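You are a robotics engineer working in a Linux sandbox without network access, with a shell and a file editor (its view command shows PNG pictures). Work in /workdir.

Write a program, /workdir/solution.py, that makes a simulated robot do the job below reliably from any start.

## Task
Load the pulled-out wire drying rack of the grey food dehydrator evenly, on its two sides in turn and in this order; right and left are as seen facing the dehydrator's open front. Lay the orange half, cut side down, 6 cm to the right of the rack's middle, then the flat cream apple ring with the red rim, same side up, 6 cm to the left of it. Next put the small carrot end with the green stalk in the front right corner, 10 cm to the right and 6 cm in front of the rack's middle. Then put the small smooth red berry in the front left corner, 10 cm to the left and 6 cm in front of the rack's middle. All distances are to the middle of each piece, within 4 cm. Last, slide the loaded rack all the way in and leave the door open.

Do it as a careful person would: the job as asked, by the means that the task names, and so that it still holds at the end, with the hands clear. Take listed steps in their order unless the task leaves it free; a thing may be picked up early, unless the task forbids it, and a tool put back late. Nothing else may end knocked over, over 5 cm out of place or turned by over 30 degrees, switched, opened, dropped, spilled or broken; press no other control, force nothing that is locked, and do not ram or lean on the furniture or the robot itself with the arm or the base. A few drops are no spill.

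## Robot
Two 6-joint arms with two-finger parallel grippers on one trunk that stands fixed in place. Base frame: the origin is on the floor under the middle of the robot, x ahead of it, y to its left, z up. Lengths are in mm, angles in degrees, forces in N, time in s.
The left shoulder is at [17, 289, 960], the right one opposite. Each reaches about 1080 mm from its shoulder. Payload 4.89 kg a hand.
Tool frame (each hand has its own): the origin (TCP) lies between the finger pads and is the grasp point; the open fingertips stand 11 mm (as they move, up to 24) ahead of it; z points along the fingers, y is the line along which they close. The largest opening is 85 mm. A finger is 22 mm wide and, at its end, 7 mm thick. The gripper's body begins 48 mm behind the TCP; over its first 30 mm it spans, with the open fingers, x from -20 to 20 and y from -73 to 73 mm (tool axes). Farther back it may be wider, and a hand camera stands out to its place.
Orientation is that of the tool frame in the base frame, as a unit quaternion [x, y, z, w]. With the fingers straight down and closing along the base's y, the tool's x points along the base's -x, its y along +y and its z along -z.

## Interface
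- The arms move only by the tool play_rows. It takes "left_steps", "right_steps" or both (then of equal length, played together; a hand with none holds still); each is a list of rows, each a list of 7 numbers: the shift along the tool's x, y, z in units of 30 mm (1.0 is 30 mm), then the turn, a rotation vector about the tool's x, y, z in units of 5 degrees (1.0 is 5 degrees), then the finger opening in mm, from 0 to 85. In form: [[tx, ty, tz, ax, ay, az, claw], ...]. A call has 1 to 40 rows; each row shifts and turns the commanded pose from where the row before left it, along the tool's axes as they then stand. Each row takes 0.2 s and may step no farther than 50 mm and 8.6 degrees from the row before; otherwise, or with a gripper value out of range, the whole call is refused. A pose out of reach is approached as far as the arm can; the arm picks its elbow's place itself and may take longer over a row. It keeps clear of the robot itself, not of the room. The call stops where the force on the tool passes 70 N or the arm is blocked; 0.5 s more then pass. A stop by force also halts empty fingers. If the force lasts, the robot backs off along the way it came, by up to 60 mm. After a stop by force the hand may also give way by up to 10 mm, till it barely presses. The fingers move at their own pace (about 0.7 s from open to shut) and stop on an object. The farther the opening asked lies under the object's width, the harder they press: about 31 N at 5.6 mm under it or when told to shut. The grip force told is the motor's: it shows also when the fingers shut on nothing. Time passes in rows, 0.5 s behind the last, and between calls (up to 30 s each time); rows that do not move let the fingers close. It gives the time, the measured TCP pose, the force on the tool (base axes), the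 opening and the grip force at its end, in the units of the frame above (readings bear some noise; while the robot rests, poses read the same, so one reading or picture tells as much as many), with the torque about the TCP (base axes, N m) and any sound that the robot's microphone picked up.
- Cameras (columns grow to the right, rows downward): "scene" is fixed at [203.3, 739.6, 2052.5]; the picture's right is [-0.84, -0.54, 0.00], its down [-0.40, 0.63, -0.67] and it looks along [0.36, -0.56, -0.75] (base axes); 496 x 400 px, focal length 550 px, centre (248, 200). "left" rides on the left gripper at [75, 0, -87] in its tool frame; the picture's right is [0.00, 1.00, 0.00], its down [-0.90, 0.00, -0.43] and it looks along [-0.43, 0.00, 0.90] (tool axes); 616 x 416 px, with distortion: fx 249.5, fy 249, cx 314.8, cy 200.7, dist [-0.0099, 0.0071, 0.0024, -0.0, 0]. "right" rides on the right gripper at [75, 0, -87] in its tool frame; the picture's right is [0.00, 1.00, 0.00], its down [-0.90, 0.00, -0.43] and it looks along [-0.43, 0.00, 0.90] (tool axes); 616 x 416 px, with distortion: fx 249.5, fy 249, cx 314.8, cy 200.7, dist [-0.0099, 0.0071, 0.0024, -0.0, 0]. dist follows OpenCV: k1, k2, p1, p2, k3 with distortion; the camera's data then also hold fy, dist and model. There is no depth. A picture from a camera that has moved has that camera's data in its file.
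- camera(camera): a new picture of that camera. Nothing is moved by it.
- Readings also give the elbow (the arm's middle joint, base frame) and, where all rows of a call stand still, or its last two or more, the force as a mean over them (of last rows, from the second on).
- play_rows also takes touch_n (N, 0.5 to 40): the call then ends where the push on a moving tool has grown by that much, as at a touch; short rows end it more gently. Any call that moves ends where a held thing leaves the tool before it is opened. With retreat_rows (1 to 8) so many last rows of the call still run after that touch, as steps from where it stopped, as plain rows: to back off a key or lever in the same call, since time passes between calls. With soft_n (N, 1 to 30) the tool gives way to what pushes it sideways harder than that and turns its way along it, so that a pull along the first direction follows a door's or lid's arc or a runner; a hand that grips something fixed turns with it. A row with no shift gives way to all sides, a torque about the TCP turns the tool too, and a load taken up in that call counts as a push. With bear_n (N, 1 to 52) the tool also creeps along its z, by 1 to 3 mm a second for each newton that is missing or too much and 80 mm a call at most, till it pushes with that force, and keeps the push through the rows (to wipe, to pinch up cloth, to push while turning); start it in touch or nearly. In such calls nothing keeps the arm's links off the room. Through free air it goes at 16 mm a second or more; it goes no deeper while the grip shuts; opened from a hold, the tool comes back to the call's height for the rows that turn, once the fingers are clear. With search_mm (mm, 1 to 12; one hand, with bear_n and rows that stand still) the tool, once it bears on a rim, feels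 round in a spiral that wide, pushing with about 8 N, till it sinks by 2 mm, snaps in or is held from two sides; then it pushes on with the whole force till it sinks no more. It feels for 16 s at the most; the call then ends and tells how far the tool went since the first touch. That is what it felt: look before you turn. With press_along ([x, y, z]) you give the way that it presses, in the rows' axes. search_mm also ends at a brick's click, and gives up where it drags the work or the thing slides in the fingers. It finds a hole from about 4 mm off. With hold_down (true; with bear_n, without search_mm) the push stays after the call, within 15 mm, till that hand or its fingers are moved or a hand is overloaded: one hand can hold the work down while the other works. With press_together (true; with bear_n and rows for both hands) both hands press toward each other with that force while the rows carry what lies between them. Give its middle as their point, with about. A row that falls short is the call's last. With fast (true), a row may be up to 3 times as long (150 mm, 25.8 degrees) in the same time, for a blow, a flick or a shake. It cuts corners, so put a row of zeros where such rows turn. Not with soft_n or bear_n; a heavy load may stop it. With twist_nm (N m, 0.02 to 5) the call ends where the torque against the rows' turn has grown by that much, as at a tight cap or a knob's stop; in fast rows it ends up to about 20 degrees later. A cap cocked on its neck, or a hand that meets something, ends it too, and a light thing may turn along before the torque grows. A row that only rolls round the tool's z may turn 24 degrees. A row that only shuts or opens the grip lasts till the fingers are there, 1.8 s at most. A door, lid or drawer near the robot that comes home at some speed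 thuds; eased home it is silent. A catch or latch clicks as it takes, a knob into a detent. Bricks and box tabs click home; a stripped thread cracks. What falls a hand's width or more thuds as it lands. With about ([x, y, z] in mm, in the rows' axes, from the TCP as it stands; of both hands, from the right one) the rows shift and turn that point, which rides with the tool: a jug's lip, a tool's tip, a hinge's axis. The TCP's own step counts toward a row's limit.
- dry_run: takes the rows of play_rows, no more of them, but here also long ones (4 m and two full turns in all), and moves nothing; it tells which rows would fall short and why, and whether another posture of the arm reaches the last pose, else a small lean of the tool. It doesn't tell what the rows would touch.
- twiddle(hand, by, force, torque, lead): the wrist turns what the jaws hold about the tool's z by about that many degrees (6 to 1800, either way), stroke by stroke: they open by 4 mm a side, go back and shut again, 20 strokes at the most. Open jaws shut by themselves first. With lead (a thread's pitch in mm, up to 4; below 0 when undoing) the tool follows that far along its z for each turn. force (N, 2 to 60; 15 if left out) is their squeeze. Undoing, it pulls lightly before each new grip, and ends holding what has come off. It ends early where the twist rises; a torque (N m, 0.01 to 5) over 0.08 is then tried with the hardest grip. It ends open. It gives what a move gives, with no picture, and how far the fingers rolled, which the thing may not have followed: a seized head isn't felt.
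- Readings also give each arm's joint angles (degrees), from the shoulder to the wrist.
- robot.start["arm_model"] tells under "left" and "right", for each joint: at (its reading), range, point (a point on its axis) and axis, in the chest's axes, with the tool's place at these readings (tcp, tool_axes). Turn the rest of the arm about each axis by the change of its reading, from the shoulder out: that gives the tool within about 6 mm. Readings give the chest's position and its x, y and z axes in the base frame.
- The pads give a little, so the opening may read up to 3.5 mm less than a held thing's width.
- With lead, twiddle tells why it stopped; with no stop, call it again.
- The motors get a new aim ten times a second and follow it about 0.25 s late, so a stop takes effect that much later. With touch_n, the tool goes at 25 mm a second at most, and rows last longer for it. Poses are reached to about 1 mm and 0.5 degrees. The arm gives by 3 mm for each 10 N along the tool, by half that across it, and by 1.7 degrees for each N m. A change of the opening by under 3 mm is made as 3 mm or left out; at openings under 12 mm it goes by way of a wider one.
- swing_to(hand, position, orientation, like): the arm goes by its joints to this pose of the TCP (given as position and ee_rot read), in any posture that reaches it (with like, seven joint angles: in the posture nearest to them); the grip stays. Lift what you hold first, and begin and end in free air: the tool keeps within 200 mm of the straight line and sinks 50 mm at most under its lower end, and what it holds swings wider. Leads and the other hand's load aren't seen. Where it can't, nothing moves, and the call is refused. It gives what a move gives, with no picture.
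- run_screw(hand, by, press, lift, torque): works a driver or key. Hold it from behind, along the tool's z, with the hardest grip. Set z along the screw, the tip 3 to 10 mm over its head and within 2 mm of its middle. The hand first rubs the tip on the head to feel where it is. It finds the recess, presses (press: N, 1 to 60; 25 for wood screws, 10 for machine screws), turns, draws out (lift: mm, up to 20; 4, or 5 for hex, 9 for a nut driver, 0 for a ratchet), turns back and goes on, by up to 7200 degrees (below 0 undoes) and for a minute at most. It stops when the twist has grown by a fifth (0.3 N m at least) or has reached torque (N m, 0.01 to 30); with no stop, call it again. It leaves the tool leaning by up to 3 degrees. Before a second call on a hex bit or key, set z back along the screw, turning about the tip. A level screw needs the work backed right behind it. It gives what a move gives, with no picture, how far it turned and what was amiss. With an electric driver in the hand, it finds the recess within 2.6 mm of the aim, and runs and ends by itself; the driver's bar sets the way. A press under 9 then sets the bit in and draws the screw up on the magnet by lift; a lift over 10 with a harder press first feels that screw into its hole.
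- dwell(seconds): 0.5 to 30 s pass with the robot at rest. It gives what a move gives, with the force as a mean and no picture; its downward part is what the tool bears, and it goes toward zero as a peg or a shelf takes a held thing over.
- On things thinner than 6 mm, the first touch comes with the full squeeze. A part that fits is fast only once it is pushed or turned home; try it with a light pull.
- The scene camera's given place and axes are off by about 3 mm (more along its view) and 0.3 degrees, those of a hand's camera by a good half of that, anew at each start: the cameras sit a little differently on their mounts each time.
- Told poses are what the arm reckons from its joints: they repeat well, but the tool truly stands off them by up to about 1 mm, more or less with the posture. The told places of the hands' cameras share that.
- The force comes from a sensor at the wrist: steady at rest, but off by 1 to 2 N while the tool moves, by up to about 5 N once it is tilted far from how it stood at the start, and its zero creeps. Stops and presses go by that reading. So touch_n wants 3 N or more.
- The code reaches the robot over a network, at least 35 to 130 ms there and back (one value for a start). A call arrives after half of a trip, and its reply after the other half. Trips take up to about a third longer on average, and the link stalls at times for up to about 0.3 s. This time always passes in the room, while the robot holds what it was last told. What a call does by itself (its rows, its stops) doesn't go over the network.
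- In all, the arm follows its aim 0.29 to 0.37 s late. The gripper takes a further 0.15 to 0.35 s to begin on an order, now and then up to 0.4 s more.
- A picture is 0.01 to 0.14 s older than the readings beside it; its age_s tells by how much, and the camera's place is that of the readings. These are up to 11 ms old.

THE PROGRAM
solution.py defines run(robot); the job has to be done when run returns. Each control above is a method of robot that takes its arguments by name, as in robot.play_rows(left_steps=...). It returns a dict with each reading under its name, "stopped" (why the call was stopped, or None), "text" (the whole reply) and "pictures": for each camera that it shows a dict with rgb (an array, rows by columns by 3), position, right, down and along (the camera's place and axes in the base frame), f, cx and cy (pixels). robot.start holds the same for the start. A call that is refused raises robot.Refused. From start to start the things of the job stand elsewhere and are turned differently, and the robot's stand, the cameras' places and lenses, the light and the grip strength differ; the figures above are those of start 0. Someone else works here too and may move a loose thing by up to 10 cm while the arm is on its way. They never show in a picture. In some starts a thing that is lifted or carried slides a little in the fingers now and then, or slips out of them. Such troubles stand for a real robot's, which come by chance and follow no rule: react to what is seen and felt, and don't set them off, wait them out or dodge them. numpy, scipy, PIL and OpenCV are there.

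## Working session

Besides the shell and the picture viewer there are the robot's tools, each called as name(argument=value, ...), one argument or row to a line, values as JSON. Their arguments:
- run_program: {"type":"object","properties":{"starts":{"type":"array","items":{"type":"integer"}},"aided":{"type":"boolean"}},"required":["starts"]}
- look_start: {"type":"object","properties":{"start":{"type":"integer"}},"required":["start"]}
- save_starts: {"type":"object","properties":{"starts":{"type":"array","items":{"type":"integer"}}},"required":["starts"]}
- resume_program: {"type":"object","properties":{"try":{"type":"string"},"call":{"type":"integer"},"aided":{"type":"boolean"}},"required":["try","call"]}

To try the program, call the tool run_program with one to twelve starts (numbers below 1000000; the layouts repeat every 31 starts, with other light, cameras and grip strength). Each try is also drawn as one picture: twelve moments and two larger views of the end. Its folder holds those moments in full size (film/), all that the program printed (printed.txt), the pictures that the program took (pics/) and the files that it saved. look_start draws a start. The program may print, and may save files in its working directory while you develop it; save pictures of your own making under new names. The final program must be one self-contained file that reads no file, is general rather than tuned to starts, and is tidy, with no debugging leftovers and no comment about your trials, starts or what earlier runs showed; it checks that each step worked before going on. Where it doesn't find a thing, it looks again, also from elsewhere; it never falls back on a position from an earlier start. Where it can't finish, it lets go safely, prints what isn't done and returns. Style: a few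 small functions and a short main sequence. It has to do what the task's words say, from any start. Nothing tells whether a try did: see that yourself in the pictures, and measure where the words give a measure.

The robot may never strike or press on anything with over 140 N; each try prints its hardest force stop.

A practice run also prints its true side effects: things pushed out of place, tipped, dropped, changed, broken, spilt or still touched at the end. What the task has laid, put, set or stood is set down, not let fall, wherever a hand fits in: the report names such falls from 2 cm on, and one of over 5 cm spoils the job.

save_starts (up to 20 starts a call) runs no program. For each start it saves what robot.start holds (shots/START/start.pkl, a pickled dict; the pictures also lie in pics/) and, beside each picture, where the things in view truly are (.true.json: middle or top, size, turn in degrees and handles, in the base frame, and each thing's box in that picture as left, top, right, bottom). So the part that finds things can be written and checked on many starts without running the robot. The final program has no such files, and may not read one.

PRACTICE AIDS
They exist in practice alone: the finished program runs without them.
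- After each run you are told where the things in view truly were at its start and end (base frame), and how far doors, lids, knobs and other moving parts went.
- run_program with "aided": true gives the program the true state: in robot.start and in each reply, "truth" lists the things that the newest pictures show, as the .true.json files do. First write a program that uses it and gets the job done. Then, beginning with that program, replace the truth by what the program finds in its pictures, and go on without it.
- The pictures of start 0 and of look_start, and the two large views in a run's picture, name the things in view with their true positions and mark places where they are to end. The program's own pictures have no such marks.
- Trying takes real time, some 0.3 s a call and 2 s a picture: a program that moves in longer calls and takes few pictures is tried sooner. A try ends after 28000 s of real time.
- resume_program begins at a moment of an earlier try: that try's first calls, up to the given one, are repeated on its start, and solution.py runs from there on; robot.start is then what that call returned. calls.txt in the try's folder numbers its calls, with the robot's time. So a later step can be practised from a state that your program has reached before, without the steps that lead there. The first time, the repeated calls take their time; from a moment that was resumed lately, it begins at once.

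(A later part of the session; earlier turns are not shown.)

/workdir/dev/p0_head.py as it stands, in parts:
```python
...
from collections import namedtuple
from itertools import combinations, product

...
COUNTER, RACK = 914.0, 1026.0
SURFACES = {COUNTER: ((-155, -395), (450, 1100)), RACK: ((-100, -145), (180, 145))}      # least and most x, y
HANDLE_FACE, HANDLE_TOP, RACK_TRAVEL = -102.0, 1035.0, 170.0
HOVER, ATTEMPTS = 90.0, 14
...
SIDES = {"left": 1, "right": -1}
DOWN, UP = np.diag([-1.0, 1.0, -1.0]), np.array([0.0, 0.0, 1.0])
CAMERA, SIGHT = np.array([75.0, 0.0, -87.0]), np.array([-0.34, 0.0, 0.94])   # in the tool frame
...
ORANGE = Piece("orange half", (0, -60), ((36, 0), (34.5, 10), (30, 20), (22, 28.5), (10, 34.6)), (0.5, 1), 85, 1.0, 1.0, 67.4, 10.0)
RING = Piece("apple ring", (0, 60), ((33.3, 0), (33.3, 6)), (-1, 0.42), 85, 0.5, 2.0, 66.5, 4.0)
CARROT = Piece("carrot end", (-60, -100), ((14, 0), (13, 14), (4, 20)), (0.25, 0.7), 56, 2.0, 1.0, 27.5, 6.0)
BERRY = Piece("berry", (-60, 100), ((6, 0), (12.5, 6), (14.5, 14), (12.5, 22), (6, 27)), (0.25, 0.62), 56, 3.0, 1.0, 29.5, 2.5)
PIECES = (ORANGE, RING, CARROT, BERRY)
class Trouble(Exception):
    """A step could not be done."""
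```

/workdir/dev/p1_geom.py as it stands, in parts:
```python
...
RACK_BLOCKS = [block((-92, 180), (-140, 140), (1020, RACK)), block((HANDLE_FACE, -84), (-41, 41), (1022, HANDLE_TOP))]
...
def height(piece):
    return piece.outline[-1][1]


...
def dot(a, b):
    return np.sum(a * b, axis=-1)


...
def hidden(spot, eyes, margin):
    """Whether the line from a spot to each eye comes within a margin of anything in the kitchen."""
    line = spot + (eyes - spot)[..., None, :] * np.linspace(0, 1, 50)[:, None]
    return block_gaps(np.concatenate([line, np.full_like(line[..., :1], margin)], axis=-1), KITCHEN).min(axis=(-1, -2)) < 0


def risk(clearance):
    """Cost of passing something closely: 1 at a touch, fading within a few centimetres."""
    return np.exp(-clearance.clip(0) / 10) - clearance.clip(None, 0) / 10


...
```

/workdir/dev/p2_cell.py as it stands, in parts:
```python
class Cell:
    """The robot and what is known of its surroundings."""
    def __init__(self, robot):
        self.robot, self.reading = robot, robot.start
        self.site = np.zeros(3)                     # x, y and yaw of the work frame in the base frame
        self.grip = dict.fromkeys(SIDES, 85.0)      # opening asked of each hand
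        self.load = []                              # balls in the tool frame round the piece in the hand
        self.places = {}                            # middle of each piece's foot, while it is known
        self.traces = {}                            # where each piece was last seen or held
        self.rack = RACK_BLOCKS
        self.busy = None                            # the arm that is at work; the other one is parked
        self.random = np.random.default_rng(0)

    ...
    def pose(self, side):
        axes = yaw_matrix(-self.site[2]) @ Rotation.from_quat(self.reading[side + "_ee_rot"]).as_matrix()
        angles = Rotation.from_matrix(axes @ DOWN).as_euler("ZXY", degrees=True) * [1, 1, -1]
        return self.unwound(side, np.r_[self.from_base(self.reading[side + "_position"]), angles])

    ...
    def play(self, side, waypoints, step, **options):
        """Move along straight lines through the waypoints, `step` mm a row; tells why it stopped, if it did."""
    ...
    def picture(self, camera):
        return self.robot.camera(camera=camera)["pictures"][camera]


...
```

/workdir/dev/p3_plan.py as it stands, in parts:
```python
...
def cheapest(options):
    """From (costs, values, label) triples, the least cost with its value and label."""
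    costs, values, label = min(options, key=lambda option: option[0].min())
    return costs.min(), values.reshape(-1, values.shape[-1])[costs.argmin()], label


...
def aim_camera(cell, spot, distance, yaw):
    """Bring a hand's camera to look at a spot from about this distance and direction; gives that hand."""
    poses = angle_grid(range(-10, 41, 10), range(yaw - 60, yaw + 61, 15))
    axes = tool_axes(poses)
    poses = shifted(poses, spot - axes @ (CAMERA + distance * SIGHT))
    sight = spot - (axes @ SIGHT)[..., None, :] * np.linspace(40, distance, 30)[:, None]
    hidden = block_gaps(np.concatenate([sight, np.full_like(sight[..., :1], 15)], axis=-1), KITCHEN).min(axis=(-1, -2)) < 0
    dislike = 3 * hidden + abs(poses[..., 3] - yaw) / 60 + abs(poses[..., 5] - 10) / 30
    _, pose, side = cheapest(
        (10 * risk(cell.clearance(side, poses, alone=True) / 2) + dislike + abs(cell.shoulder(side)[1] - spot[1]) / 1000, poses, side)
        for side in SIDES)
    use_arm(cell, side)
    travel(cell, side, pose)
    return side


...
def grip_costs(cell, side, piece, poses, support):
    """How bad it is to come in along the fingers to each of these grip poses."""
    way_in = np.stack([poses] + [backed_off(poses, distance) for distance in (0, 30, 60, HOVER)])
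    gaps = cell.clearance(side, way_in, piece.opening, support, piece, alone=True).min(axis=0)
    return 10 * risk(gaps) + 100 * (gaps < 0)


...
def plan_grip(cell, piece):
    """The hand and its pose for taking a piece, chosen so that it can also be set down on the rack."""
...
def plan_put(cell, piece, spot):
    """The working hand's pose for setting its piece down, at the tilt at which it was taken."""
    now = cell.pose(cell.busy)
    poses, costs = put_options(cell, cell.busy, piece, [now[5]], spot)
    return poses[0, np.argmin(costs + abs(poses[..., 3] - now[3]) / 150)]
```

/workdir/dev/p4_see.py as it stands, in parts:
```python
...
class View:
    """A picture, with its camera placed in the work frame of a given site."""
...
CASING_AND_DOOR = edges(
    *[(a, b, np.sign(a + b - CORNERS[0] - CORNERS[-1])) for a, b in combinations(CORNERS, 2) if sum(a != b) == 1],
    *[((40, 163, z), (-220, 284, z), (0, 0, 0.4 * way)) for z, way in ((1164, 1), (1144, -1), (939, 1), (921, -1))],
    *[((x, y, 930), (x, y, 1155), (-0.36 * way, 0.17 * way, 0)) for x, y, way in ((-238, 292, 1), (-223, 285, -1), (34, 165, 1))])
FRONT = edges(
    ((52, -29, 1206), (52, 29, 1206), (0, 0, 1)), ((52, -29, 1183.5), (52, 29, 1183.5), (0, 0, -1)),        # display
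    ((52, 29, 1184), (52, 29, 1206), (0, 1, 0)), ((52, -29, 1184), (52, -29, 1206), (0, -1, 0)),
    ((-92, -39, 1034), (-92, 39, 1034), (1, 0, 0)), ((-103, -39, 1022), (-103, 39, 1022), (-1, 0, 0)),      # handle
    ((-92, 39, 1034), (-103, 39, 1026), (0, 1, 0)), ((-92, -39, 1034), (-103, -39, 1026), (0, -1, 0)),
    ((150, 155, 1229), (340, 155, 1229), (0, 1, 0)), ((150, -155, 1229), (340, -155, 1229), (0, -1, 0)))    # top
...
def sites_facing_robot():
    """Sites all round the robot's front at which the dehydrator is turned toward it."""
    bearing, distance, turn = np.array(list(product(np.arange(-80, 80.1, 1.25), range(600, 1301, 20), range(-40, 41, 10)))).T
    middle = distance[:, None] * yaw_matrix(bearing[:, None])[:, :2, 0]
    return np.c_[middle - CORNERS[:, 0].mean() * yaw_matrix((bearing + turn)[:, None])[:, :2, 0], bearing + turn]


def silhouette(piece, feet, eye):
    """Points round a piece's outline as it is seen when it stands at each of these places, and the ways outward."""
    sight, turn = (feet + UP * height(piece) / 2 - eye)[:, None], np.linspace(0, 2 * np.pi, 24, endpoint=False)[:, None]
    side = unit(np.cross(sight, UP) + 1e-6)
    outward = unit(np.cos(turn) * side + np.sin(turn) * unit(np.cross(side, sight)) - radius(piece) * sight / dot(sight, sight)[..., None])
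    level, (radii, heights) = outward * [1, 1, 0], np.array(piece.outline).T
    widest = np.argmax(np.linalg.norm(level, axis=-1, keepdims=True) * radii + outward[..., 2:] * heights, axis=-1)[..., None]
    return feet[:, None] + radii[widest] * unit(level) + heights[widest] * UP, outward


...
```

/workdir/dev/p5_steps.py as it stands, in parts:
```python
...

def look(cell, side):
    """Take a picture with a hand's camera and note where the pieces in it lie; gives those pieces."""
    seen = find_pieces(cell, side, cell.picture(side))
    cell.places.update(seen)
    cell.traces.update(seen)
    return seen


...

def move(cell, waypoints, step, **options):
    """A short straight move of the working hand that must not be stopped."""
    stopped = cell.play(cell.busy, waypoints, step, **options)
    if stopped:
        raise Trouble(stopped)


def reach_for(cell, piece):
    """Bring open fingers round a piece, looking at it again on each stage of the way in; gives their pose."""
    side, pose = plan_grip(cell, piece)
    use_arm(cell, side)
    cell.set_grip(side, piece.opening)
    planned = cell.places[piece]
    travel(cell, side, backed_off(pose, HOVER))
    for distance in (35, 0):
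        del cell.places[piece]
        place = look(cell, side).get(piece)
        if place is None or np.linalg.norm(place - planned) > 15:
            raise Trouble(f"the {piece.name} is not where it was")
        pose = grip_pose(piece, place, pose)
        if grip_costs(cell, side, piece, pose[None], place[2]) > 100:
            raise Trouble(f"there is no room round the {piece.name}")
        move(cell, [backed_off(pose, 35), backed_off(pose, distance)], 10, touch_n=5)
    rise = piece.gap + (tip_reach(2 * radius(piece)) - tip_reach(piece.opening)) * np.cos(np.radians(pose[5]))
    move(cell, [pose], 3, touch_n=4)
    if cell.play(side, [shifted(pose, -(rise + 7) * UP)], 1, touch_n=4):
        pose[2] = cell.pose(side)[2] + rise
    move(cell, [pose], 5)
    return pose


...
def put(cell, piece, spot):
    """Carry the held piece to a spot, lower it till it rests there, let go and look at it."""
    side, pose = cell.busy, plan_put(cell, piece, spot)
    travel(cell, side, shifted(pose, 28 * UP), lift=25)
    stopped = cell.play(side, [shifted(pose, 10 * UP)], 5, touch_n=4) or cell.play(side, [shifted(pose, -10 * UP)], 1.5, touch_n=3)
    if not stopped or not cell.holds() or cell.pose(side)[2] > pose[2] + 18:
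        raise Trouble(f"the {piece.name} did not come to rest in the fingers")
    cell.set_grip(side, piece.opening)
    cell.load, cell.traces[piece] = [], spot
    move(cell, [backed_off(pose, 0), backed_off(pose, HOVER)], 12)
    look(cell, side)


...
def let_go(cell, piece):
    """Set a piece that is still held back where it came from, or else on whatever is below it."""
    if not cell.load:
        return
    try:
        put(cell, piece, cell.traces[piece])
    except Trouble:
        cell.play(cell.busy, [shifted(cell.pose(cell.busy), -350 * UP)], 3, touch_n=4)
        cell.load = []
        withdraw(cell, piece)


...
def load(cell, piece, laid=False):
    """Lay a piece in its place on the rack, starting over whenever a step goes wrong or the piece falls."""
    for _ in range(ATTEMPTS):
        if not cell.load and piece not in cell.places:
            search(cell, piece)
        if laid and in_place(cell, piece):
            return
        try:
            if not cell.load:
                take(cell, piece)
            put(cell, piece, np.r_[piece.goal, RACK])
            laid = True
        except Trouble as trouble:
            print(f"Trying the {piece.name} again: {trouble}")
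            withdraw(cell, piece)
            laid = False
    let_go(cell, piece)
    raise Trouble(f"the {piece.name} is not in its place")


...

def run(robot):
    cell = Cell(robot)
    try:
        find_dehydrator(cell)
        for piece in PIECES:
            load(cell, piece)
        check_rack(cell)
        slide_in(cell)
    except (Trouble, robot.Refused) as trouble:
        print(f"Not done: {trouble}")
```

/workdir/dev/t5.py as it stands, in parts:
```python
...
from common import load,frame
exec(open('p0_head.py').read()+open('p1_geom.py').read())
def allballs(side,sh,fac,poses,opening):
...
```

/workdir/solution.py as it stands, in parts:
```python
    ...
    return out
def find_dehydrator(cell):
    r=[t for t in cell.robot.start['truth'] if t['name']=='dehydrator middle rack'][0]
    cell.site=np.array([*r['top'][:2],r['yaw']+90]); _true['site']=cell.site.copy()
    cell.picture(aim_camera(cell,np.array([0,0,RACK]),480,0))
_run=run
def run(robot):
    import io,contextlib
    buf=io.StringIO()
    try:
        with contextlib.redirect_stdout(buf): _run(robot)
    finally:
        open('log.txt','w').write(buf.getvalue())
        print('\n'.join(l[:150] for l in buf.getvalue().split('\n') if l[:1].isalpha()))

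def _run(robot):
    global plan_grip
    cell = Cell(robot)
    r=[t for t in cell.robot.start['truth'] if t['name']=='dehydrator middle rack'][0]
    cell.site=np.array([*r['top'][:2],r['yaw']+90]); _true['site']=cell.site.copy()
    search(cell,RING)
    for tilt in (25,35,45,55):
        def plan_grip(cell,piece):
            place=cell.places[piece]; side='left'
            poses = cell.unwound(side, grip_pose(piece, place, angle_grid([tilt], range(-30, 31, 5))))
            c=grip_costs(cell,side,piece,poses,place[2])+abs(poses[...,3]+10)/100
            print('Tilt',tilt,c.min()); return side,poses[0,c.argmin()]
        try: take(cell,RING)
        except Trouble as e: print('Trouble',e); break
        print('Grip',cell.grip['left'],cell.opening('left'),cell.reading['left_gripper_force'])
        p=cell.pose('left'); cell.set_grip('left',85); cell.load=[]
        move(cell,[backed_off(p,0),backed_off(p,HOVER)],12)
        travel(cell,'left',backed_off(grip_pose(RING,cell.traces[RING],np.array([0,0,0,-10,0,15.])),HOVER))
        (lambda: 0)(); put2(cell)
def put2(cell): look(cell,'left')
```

```bash
cd /workdir/dev; sed -i '/LOG.append/d' p4_see.py; python - <<'E'
s=open('p5_steps.py').read()
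a=s.index('def look('); b=s.index('def move(')
s=s[:a]+'''def find_dehydrator(cell):
    """Place the work frame roughly from all cameras, then exactly from close in front; else look from elsewhere."""
    for yaw in (0, 20, -20):
        views = [View(cell.picture(camera)) for camera in ("scene", *SIDES)]
        contrast, cell.site = fit_site(views, slate, CASING_AND_DOOR, sites_facing_robot(), (20, 14, 10, 7, 5, 4))
        if contrast < 0.25:
            for side in SIDES:
                cell.play(side, [cell.pose(side) + [0, 0, 40, 0, 0, 15]], 20)
            continue
        view = View(cell.picture(aim_camera(cell, np.array([0, 0, RACK]), 480, yaw)))
        near = cell.site + list(product(range(-40, 41, 5), range(-40, 41, 5), range(-6, 7, 2)))
        contrast, cell.site = fit_site([view], darkness, FRONT, near, (8, 6, 4, 2, 1.5, 1.5))
        if contrast > 0.4:
            return
    raise Trouble("the dehydrator was not found")


def look(cell, side):
    """Take a picture with a hand's camera and note where the pieces in it lie; gives those pieces."""
    seen = find_pieces(View(cell.picture(side), cell.site))
    cell.places.update(seen)
    cell.traces.update(seen)
    return seen


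def search(cell, piece):
    """Unless its place is known, look for a piece near its last trace, then everywhere, then from other directions."""
    trace = cell.traces.get(piece, 4 * np.r_[piece.goal, 0])
    for yaw, spot in product((0, 40, -40), sorted(LOOKOUTS, key=lambda spot: np.linalg.norm((spot - trace)[:2]))):
        if piece in cell.places:
            return
        with suppress(Trouble):
            look(cell, aim_camera(cell, spot, 480, yaw))
    if piece not in cell.places:
        raise Trouble(f"the {piece.name} was not found")


def find_food(cell):
    for piece in (RING, BERRY, ORANGE, CARROT):
        search(cell, piece)


'''+s[b:]
s=s.replace('''        if not cell.load and piece not in cell.places:
            search(cell, piece)''','''        if not cell.load:
            search(cell, piece)''')
s=s.replace('''    look(cell, side)
    print('travelled', travelled)
    if not stopped or travelled < RACK_TRAVEL - 12:''','''    if not stopped or travelled < RACK_TRAVEL - 14:''')
s=s[:s.index('def run(')]+'''def run(robot):
    cell = Cell(robot)
    steps = {"find the dehydrator": find_dehydrator, "find the food": find_food,
             **{f"lay the {piece.name}": partial(load, piece=piece) for piece in PIECES},
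             "check the loaded rack": check_rack, "slide the rack in": slide_in}
    for done, step in enumerate(steps.values()):
        try:
            step(cell)
        except (Trouble, robot.Refused) as trouble:
            print(f"Stopped: {trouble}. Not done: {', '.join(list(steps)[done:])}.")
            return
'''
open('p5_steps.py','w').write(s)

s=open('p0_head.py').read()
s=s.replace("from itertools","from contextlib import suppress\nfrom functools import partial\nfrom itertools")
s=s.replace("HANDLE_FACE, HANDLE_TOP","""LOOKOUTS = np.array([(50, -270, COUNTER), (-30, 0, RACK), (30, 430, COUNTER), (-40, 190, COUNTER), (250, -270, COUNTER), (0, 800, COUNTER)])
HANDLE_FACE, HANDLE_TOP""",1)
open('p0_head.py','w').write(s)

s=open('p2_cell.py').read()
s=s.replace("piece.outline[-1][1]","height(piece)")
s=s.replace("        self.rack = RACK_BLOCKS\n","        self.tried = []                             # poses at which a piece was to be taken or set down\n        self.rack = RACK_BLOCKS\n")
open('p2_cell.py','w').write(s)

s=open('p3_plan.py').read()
a=s.index("    sight = spot - (axes"); b=s.index("    _, pose, side = cheapest(")
s=s[:a]+'''    dislike = 3 * hidden(spot + 30 * UP, poses[..., :3] + axes @ CAMERA, 15) + abs(poses[..., 3] - yaw) / 60 + abs(poses[..., 5] - 10) / 30
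'''+s[b:]
s=s.replace('''    """How bad it is to come in along the fingers to each of these grip poses."""''','''    """How bad it is to come in along the fingers to each of these grip poses, or to try one again."""''')
s=s.replace("    return 10 * risk(gaps) + 100 * (gaps < 0)\n","    again = sum(np.exp(-dot(poses - tried, poses - tried) / 600) for tried in cell.tried)\n    return 10 * risk(gaps) + 100 * (gaps < 0) + 1.5 * again\n")
open('p3_plan.py','w').write(s)
s=open('p5_steps.py').read()
s=s.replace("    side, pose = plan_grip(cell, piece)\n","    side, pose = plan_grip(cell, piece)\n    cell.tried.append(pose)\n")
s=s.replace("    side, pose = cell.busy, plan_put(cell, piece, spot)\n","    side, pose = cell.busy, plan_put(cell, piece, spot)\n    cell.tried.append(pose)\n")
open('p5_steps.py','w').write(s)
E
cat > x_dev.py <<'E'
_find=find_pieces
def find_pieces(view):
    out=_find(view); print('          seen',*[f'{p.name}{v}' for p,v in out.items()]); return out
_fit=fit_site
def fit_site(*a):
    out=_fit(*a); print('Site %.2f'%out[0],out[1]); return out
_run=run
def run(robot):
    import io,contextlib
    buf=io.StringIO()
    try:
        with contextlib.redirect_stdout(buf): _run(robot)
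    finally:
        open('log.txt','w').write(buf.getvalue())
        print('\n'.join(l[:150] for l in buf.getvalue().split('\n') if l[:1].isalpha()))
E
cat > build.sh <<'E'
#!/bin/bash
cd /workdir/dev
if [ "$1" = final ]; then cat p0_head.py p1_geom.py p2_cell.py p3_plan.py p4_see.py p5_steps.py > ../solution.py
else cat p0_head.py p1_geom.py p2_cell.py p3_plan.py p4_see.py p5_steps.py x_log.py x_dev.py $2 > ../solution.py; fi
python -c "import ast;ast.parse(open('/workdir/solution.py').read())"; wc -l ../solution.py
E
chmod +x build.sh; tail -c 200 p3_plan.py | cat -A | tail -4; tail -c 100 p4_see.py | cat -A | tail -3; printf '\n\n' >> p4_see.py; ./build.sh dev
```

```text
    poses, costs = put_options(cell, cell.busy, piece, [now[5]], spot)$
    return poses[0, np.argmin(costs + abs(poses[..., 3] - now[3]) / 150)]$
$
$
               for rival, place in found.items()):$
            found[piece] = foot$
    return found$
818 ../solution.py
```

run_program(
  starts=[0,21,5,6],
  aided=true,
)

```text
start 0: the program ran to its end; ended at 304 s after 140 calls; force stops 0; side effects: berry broken; picture: runs/037_start0/film.png
truly, at the start (base frame, mm): orange half middle [886.0, -250.0, 932.0], turned -90.0 degrees; dehydrator middle rack top [750.0, 10.0, 1026.0], turned -90.0 degrees; apple ring middle [742.0, 317.0, 917.0], turned -166.0 degrees; carrot end middle [768.0, -296.0, 924.0], turned -19.0 degrees; frozen strawberry middle [658.0, 323.0, 927.0], turned 92.0 degrees; dehydrator middle tray middle [768.0, 10.0, 1024.0], slid to 170.0 (shut 0.0, open 170.0); dehydrator door middle [652.0, 233.0, 1041.0], turned to 115.0 degrees (shut 0.0, open 115.0); dehydrator dial middle [792.0, -100.0, 1196.0], turned to 0.0 degrees (shut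 0.0, open 180.0)
truly, at the end (base frame, mm): orange half middle [906.0, -49.0, 1044.0], turned -90.0 degrees; apple ring middle [908.0, 71.0, 1029.0], turned -140.0 degrees; carrot end middle [857.0, -89.0, 1036.0], turned -19.0 degrees; frozen strawberry middle [859.0, 110.0, 1039.0], turned 44.0 degrees; dehydrator middle tray middle [938.0, 10.0, 1024.0], slid to 0.0 (shut 0.0, open 170.0); dehydrator door middle [652.0, 233.0, 1041.0], turned to 115.0 degrees (shut 0.0, open 115.0); dehydrator dial middle [792.0, -100.0, 1196.0], turned to 0.0 degrees (shut 0.0, open 180.0); dehydrator top tray middle [938.0, 10.0, 1094.0], slid to 0.0 (shut 0.0, open 170.0); dehydrator bottom tray middle [938.0, 10.0, 954.0], slid to 0.0 (shut 0.0, open 170.0); pot cabinet drawer middle [814.0, -70.0, 785.0], slid to 0.0 (shut 0.0, open 384.0); food dehydrator middle [956.0, 10.0, 1071.0], turned -90.0 degrees
truly, parts that move: dehydrator middle tray slides from 0 (shut) to 170 (open) mm: 170 at the start, -0 to 170 on the way, 0 at the end; dehydrator door turns from 0 (shut) to 115 (open) degrees: 115 at the start, 115 to 115 on the way, 115 at the end; dehydrator dial turns from 0 (shut) to 180 (open) degrees: 0 at the start, 0 to 0 on the way, 0 at the end; egg cooker lid turns from 0 (shut) to 100 (open) degrees: -0 at the start, -0 to -0 on the way, -0 at the end; egg cooker button slides from 0 (shut) to 3 (open) mm: -0 at the start, -0 to -0 on the way, -0 at the end; dehydrator top tray slides from 0 (shut) to 170 (open) mm: 0 at the start, 0 to 0 on the way, 0 at the end; dehydrator bottom tray slides from 0 (shut) to 170 (open) mm: 0 at the start, 0 to 0 on the way, 0 at the end; pot cabinet drawer slides from 0 (shut) to 384 (open) mm: 0 at the start, 0 to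 0 on the way, 0 at the end
Site 0.52 [748.5   7.2   0.1]
Site 0.67 [748.3  11.7   0.1]

start 21: the program ran to its end; ended at 597 s after 252 calls; force stops 0; side effects: dehydrator dial was changed; picture: runs/037_start21/film.png
truly, at the start (base frame, mm): orange half middle [200.0, -722.0, 932.0], turned 138.0 degrees; dehydrator middle rack top [502.0, -559.0, 1026.0], turned -135.0 degrees; apple ring middle [715.0, -234.0, 917.0], turned 36.0 degrees; carrot end middle [282.0, -757.0, 924.0], turned -154.0 degrees; frozen strawberry middle [827.0, -225.0, 927.0], turned 105.0 degrees; dehydrator middle tray middle [515.0, -571.0, 1024.0], slid to 170.0 (shut 0.0, open 170.0); dehydrator dial middle [454.0, -666.0, 1196.0], turned to 0.0 degrees (shut 0.0, open 180.0); upper pantry left door middle [115.0, -1043.0, 1597.0], turned to 0.0 degrees (shut 0.0, open 92.0); dehydrator door middle [591.0, -332.0, 1041.0], turned to 115.0 degrees (shut 0.0, open 115.0)
truly, at the end (base frame, mm): orange half middle [476.0, -539.0, 1044.0], turned 130.0 degrees; dehydrator middle rack top [538.0, -511.0, 1026.0], turned -147.0 degrees; apple ring middle [574.0, -466.0, 1029.0], turned 171.0 degrees; carrot end middle [260.0, -720.0, 924.0], turned -175.0 degrees; frozen strawberry middle [827.0, -225.0, 927.0], turned 105.0 degrees; dehydrator middle tray middle [548.0, -526.0, 1024.0], slid to 170.0 (shut 0.0, open 170.0); dehydrator dial middle [469.0, -607.0, 1196.0], turned to 28.3 degrees (shut 0.0, open 180.0); pot cabinet drawer middle [491.0, -660.0, 785.0], slid to 0.0 (shut 0.0, open 384.0); dehydrator top tray middle [641.0, -669.0, 1094.0], slid to 0.0 (shut 0.0, open 170.0); dehydrator bottom tray middle [641.0, -668.0, 954.0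], slid to 0.2 (shut 0.0, open 170.0); food dehydrator middle [651.0, -684.0, 1071.0], turned -147.0 degrees
truly, parts that move: dehydrator middle tray slides from 0 (shut) to 170 (open) mm: 170 at the start, 170 to 170 on the way, 170 at the end; dehydrator dial turns from 0 (shut) to 180 (open) degrees: 0 at the start, 0 to 28.3 on the way, 28.3 at the end; upper pantry left door turns from 0 (shut) to 92 (open) degrees: 0 at the start, 0 to 0 on the way, 0 at the end; dehydrator door turns from 0 (shut) to 115 (open) degrees: 115 at the start, 115 to 115 on the way, 115 at the end; dehydrator top tray slides from 0 (shut) to 170 (open) mm: 0 at the start, 0 to 0 on the way, 0 at the end; egg cooker button slides from 0 (shut) to 3 (open) mm: -0 at the start, -0 to -0 on the way, -0 at the end; egg cooker lid turns from 0 (shut) to 100 (open) degrees: -0 at the start, -0 to -0 on the way, -0 at the end; pot cabinet drawer slides from 0 (shut) to 384 (open) mm: 0 at the start, 0 to 0 on the way, 0 at the end
Site 0.46 [ 496.1 -564.1  -44.6]
Site 0.66 [ 500.6 -558.3  -44.9]
Trying the orange half again: the orange half is not where it was
Trying the apple ring again: the left arm did not get there: stopped in row 14 (left hand): the held thing left the tool; the commanded pose is now th
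Trying the apple ring again: the left arm did not get there: stopped in row 6 (left hand): the held thing left the tool; the commanded pose is now the
Trying the carrot end again: the left arm did not get there: None
Trying the carrot end again: the left arm did not get there: None
Trying the carrot end again: the carrot end did not come to rest in the fingers
Trying the carrot end again: the carrot end did not come to rest in the fingers
Trying the carrot end again: the carrot end did not come to rest in the fingers
Trying the carrot end again: the carrot end did not come to rest in the fingers
Trying the carrot end again: the right arm did not get there: stopped in row 22 (right hand): the held thing left the tool; the commanded pose is now 
Trying the carrot end again: the carrot end did not come to rest in the fingers
Trying the carrot end again: the carrot end did not come to rest in the fingers
Trying the carrot end again: the carrot end did not come to rest in the fingers
Trying the carrot end again: the carrot end did not come to rest in the fingers
Trying the carrot end again: the carrot end did not come to rest in the fingers
Trying the carrot end again: the carrot end did not come to rest in the fingers
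Trying the carrot end again: the carrot end did not come to rest in the fingers
Stopped: the carrot end is not in its place. Not done: lay the carrot end, lay the berry, check the loaded rack, slide the rack in.

start 5: the program ran to its end; ended at 278 s after 123 calls; force stops 0; side effects: none; picture: runs/037_start5/film.png
truly, at the start (base frame, mm): orange half middle [1021.0, -200.0, 932.0], turned -90.0 degrees; dehydrator middle rack top [800.0, 60.0, 1026.0], turned -90.0 degrees; apple ring middle [971.0, 440.0, 917.0], turned -90.0 degrees; carrot end middle [760.0, -286.0, 924.0], turned -127.0 degrees; frozen strawberry middle [676.0, 560.0, 927.0], turned -110.0 degrees; dehydrator middle tray middle [818.0, 60.0, 1024.0], slid to 170.0 (shut 0.0, open 170.0); dehydrator door middle [702.0, 283.0, 1041.0], turned to 115.0 degrees (shut 0.0, open 115.0)
truly, at the end (base frame, mm): orange half middle [967.0, 0.0, 1044.0], turned -69.0 degrees; apple ring middle [969.0, 122.0, 1029.0], turned -44.0 degrees; carrot end middle [909.0, -39.0, 1036.0], turned -127.0 degrees; frozen strawberry middle [911.0, 159.0, 1039.0], turned -110.0 degrees; dehydrator middle tray middle [988.0, 60.0, 1024.0], slid to 0.0 (shut 0.0, open 170.0); dehydrator door middle [702.0, 283.0, 1041.0], turned to 115.0 degrees (shut 0.0, open 115.0); dehydrator dial middle [842.0, -50.0, 1196.0], turned to 0.0 degrees (shut 0.0, open 180.0); dehydrator top tray middle [988.0, 60.0, 1094.0], slid to 0.0 (shut 0.0, open 170.0); dehydrator bottom tray middle [988.0, 60.0, 954.0], slid to 0.0 (shut 0.0, open 170.0); pot cabinet drawer middle [864.0, -20.0, 785.0], slid to 0.0 (shut 0.0, open 384.0); food dehydrator middle [1006.0, 60.0, 1071.0], turned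 -90.0 degrees
truly, parts that move: dehydrator middle tray slides from 0 (shut) to 170 (open) mm: 170 at the start, -0 to 170 on the way, 0 at the end; dehydrator door turns from 0 (shut) to 115 (open) degrees: 115 at the start, 115 to 115 on the way, 115 at the end; dehydrator dial turns from 0 (shut) to 180 (open) degrees: 0 at the start, 0 to 0 on the way, 0 at the end; dehydrator top tray slides from 0 (shut) to 170 (open) mm: 0 at the start, 0 to 0 on the way, 0 at the end; dehydrator bottom tray slides from 0 (shut) to 170 (open) mm: 0 at the start, 0 to 0 on the way, 0 at the end; pot cabinet drawer slides from 0 (shut) to 384 (open) mm: 0 at the start, 0 to 0 on the way, 0 at the end; dehydrator fan turns from 0 (shut) to 360 (open) degrees: -0 at the start, -0 to -0 on the way, -0 at the end; egg cooker lid turns from 0 (shut) to 100 (open) degrees: -0 at the start, -0 to -0 on the way, -0 at the end
Site 0.56 [798.   54.4   0.2]
Site 0.66 [799.3  61.7   0. ]

start 6: the program ran to its end; ended at 270 s after 119 calls; force stops 0; side effects: none; picture: runs/037_start6/film.png
truly, at the start (base frame, mm): orange half middle [800.0, -414.0, 932.0], turned -90.0 degrees; dehydrator middle rack top [750.0, -90.0, 1026.0], turned -90.0 degrees; apple ring middle [693.0, 303.0, 917.0], turned 82.0 degrees; carrot end middle [678.0, -347.0, 924.0], turned 36.0 degrees; frozen strawberry middle [683.0, 223.0, 927.0], turned -83.0 degrees; dehydrator middle tray middle [768.0, -90.0, 1024.0], slid to 170.0 (shut 0.0, open 170.0); dehydrator dial middle [792.0, -200.0, 1196.0], turned to 0.0 degrees (shut 0.0, open 180.0); dehydrator door middle [652.0, 133.0, 1041.0], turned to 115.0 degrees (shut 0.0, open 115.0)
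truly, at the end (base frame, mm): orange half middle [921.0, -150.0, 1044.0], turned -75.0 degrees; dehydrator middle rack top [920.0, -90.0, 1026.0], turned -90.0 degrees; apple ring middle [908.0, -30.0, 1029.0], turned 122.0 degrees; carrot end middle [861.0, -192.0, 1036.0], turned 39.0 degrees; frozen strawberry middle [860.0, 11.0, 1039.0], turned -40.0 degrees; dehydrator middle tray middle [938.0, -90.0, 1024.0], slid to 0.0 (shut 0.0, open 170.0); dehydrator door middle [652.0, 133.0, 1041.0], turned to 115.0 degrees (shut 0.0, open 115.0); dehydrator dial middle [792.0, -200.0, 1196.0], turned to 0.0 degrees (shut 0.0, open 180.0); dehydrator top tray middle [938.0, -90.0, 1094.0], slid to 0.0 (shut 0.0, open 170.0); dehydrator bottom tray middle [938.0, -90.0, 954.0], slid to 0.0 (shut 0.0, open 170.0); pot cabinet drawer middle [814.0, -170.0, 785.0], slid to 0.0 (shut 0.0, open 384.0); food dehydrator middle [956.0, -90.0, 1071.0], turned -90.0 degrees
truly, parts that move: dehydrator middle tray slides from 0 (shut) to 170 (open) mm: 170 at the start, -0 to 170 on the way, 0 at the end; dehydrator dial turns from 0 (shut) to 180 (open) degrees: 0 at the start, 0 to 0 on the way, 0 at the end; dehydrator door turns from 0 (shut) to 115 (open) degrees: 115 at the start, 115 to 115 on the way, 115 at the end; dehydrator top tray slides from 0 (shut) to 170 (open) mm: 0 at the start, 0 to 0 on the way, 0 at the end; egg cooker lid turns from 0 (shut) to 100 (open) degrees: -0 at the start, -0 to -0 on the way, -0 at the end; egg cooker button slides from 0 (shut) to 3 (open) mm: -0 at the start, -0 to -0 on the way, -0 at the end; pot cabinet drawer slides from 0 (shut) to 384 (open) mm: 0 at the start, 0 to 0 on the way, 0 at the end; dehydrator bottom tray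 slides from 0 (shut) to 170 (open) mm: 0 at the start, 0 to 0 on the way, 0 at the end
Site 0.55 [752.1 -96.2   0.3]
Site 0.67 [751.6 -91.1  -0.1]
```

```bash
cd /workdir/runs; grep -n "" 037_start0/log.txt | sed -n '/berry\[/,$p' | tail -52 | cut -c1-190 | head -40
```

```text
106:          seen berry[-92.2 312.8 914. ]
107: 199.2 cpu  24 play reach_fo/move l [-93.2 312.5 956.8  10.1  -0.1 -14.9] F [0.3, 0.8, 0.7] grip 56.0 56.0 0.0 
108: 200.9 cpu  24 play reach_fo/move l [-93.  312.5 942.5   9.6  -0.  -14.9] F [0.0, 0.8, 0.8] grip 56.0 56.0 0.0 
109: 203.9 cpu  24 play take/reach_ l [-93.  311.8 935.7  10.1  -0.1 -15.4] F [-0.4, 0.7, 1.3] grip 56.0 56.0 0.3 stopped in row 11 (left hand): TOUCH
110: 205.0 cpu  24 play reach_fo/move l [-93.6 312.9 941.8  10.1  -0.  -15. ] F [-0.2, 0.6, 0.5] grip 56.0 56.0 0.2 
111: 207.1 cpu  24 set_ load/take l [-93.6 312.9 941.9  10.1   0.1 -14.9] F [0.0, 0.7, 0.3] grip 29.5 30.0 0.0 
112: 208.2 cpu  24 grip load/take l [-93.7 312.9 941.9  10.1   0.1 -14.9] F [-0.3, 0.7, 0.5] grip 29.5 30.0 0.1 
113: 209.8 cpu  24 set_ load/take l [-93.7 312.9 941.9  10.1  -0.  -15. ] F [0.0, 0.7, 0.4] grip 32.111111111111114 33.3 0.1 
114: 211.8 cpu  24 set_ load/take l [-93.7 312.9 941.9  10.1  -0.  -15. ] F [-0.4, 0.6, 0.5] grip 28.61111111111111 29.1 0.1 
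115: 212.9 cpu  24 grip load/take l [-93.7 312.9 941.9  10.1  -0.  -15. ] F [0.0, 0.9, 0.3] grip 28.61111111111111 29.1 0.1 
116: 214.5 cpu  24 set_ load/take l [-93.7 312.9 941.9  10.1   0.1 -14.9] F [0.0, 0.7, 0.1] grip 31.22222222222222 31.9 0.1 
117: 216.5 cpu  24 set_ load/take l [-93.7 312.9 941.9  10.1   0.1 -14.9] F [0.0, 0.7, 0.3] grip 27.72222222222222 28.0 0.0 
118: 217.7 cpu  24 grip load/take l [-93.7 312.9 941.9  10.1   0.1 -14.9] F [-0.2, 0.6, 0.3] grip 27.72222222222222 28.0 0.0 
119: 219.2 cpu  24 set_ load/take l [-93.7 312.9 941.9  10.1   0.1 -14.9] F [-0.2, 0.6, 0.4] grip 30.296296296296294 31.1 0.0 
120: 221.1 cpu  24 set_ load/take l [-93.7 312.9 941.9  10.1   0.1 -14.9] F [0.1, 0.6, 0.3] grip 26.796296296296294 27.2 1.2 
121: 222.2 cpu  24 grip load/take l [-93.7 312.9 941.9  10.1   0.1 -14.9] F [-0.3, 0.8, 0.3] grip 26.796296296296294 27.2 0.7 
122: 223.8 cpu  24 set_ load/take l [-93.7 312.9 941.9  10.1   0.1 -14.9] F [-0.1, 0.6, 0.2] grip 29.629629629629626 30.5 0.1 
123: 225.8 cpu  24 set_ load/take l [-93.6 312.9 942.1  10.1   0.1 -14.9] F [-0.3, 0.7, 0.3] grip 26.129629629629626 27.2 1.2 stopped in row 4 (left hand): the held thing left the tool; the 
124: 226.9 cpu  24 grip load/take l [-93.6 312.9 942.1  10.1   0.1 -14.9] F [-0.2, 0.6, 0.4] grip 26.129629629629626 26.0 0.1 
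125: 228.5 cpu  24 set_ load/take l [-93.6 312.9 942.1  10.1   0.1 -14.9] F [-0.2, 0.6, 0.5] grip 28.740740740740737 28.8 0.0 
126: 230.1 cpu  24 set_ load/take l [-93.6 312.9 942.1  10.1   0.1 -14.9] F [-0.2, 0.6, 0.2] grip 25.240740740740737 25.5 1.3 
127: 231.2 cpu  24 grip load/take l [-93.6 312.9 942.1  10.1   0.1 -14.9] F [0.0, 0.9, 0.2] grip 25.240740740740737 25.5 1.1 
128: 232.8 cpu  24 set_ load/take l [-93.6 312.9 942.1  10.1   0.1 -14.9] F [-0.3, 0.6, 0.3] grip 28.222222222222218 28.3 0.0 
129: 234.4 cpu  24 set_ load/take l [-93.6 312.9 942.1  10.1   0.1 -14.9] F [-0.2, 0.7, 0.5] grip 24.722222222222218 25.5 0.8 
130: 235.6 cpu  24 grip load/take l [-93.6 312.9 942.1  10.1   0.1 -14.9] F [0.0, 0.7, 0.5] grip 24.722222222222218 25.5 0.7 
131: 237.2 cpu  24 set_ load/take l [-93.6 312.9 942.1  10.1   0.1 -14.9] F [-0.2, 0.7, 0.4] grip 27.55555555555555 28.3 0.0 
132: 239.1 cpu  24 set_ load/take l [-93.6 312.9 942.2  10.1   0.1 -14.9] F [-0.1, 0.8, 0.6] grip 24.05555555555555 33.6 0.0 stopped in row 4 (left hand): the held thing left the tool; the c
133: 240.3 cpu  24 grip load/take l [-93.6 312.9 942.3  10.1   0.1 -14.9] F [-0.3, 0.8, 0.5] grip 24.05555555555555 24.9 0.2 
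134: 241.9 cpu  24 set_ load/take l [-93.6 312.9 942.3  10.1   0.1 -14.9] F [-0.2, 0.9, 0.4] grip 26.7037037037037 27.7 0.2 
135: 243.9 cpu  24 set_ load/take l [-93.5 313.  942.4  10.1   0.1 -14.9] F [0.0, 0.8, 0.3] grip 23.2037037037037 26.0 0.0 stopped in row 4 (left hand): the held thing left the tool; the com
136: 245.1 cpu  24 grip load/take l [-93.5 313.  942.5  10.1   0.1 -14.9] F [-0.3, 0.8, 0.2] grip 23.2037037037037 23.5 1.2 
137: 246.7 cpu  24 set_ load/take l [-93.5 313.  942.5  10.1   0.1 -14.9] F [-0.4, 0.6, 0.4] grip 26.222222222222218 26.3 0.1 
138: 248.3 cpu  24 set_ load/take l [-93.5 313.  942.5  10.1   0.1 -14.9] F [-0.3, 0.8, 0.4] grip 22.722222222222218 23.5 2.6 
139: 249.4 cpu  24 grip load/take l [-93.5 313.  942.5  10.1   0.1 -14.9] F [-0.3, 0.9, 0.3] grip 22.722222222222218 23.5 2.3 
140: 258.4 cpu  27 play put/travel l [ -60.4  100.3 1082.7  -40.     0.1  -14.9] F [-0.6, 1.4, 0.6] grip 22.722222222222218 23.2 2.3 
141: 260.0 cpu  27 play load/put l [ -60.6  100.5 1064.3  -39.8    0.1  -14.9] F [0.3, 1.3, 0.9] grip 22.722222222222218 23.2 2.2 
142: 262.8 cpu  27 play load/put l [ -60.6  100.6 1053.7  -39.8    0.1  -14.9] F [0.2, 1.3, 0.7] grip 22.722222222222218 23.2 1.8 stopped in row 11 (left hand): TOUCH
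143: 264.0 cpu  27 grip holds/<genex l [ -60.4  100.6 1053.7  -39.8    0.1  -14.9] F [0.0, 1.1, 0.4] grip 22.722222222222218 23.2 1.9 
144: 265.1 cpu  27 grip holds/<genex l [ -60.5  100.6 1053.7  -39.8    0.1  -14.9] F [0.1, 1.2, 0.3] grip 22.722222222222218 23.2 1.8 
145: 267.3 cpu  27 set_ load/put l [ -60.5  100.6 1053.7  -39.8    0.1  -14.9] F [0.1, 1.2, 0.3] grip 56.0 56.0 0.0 
```

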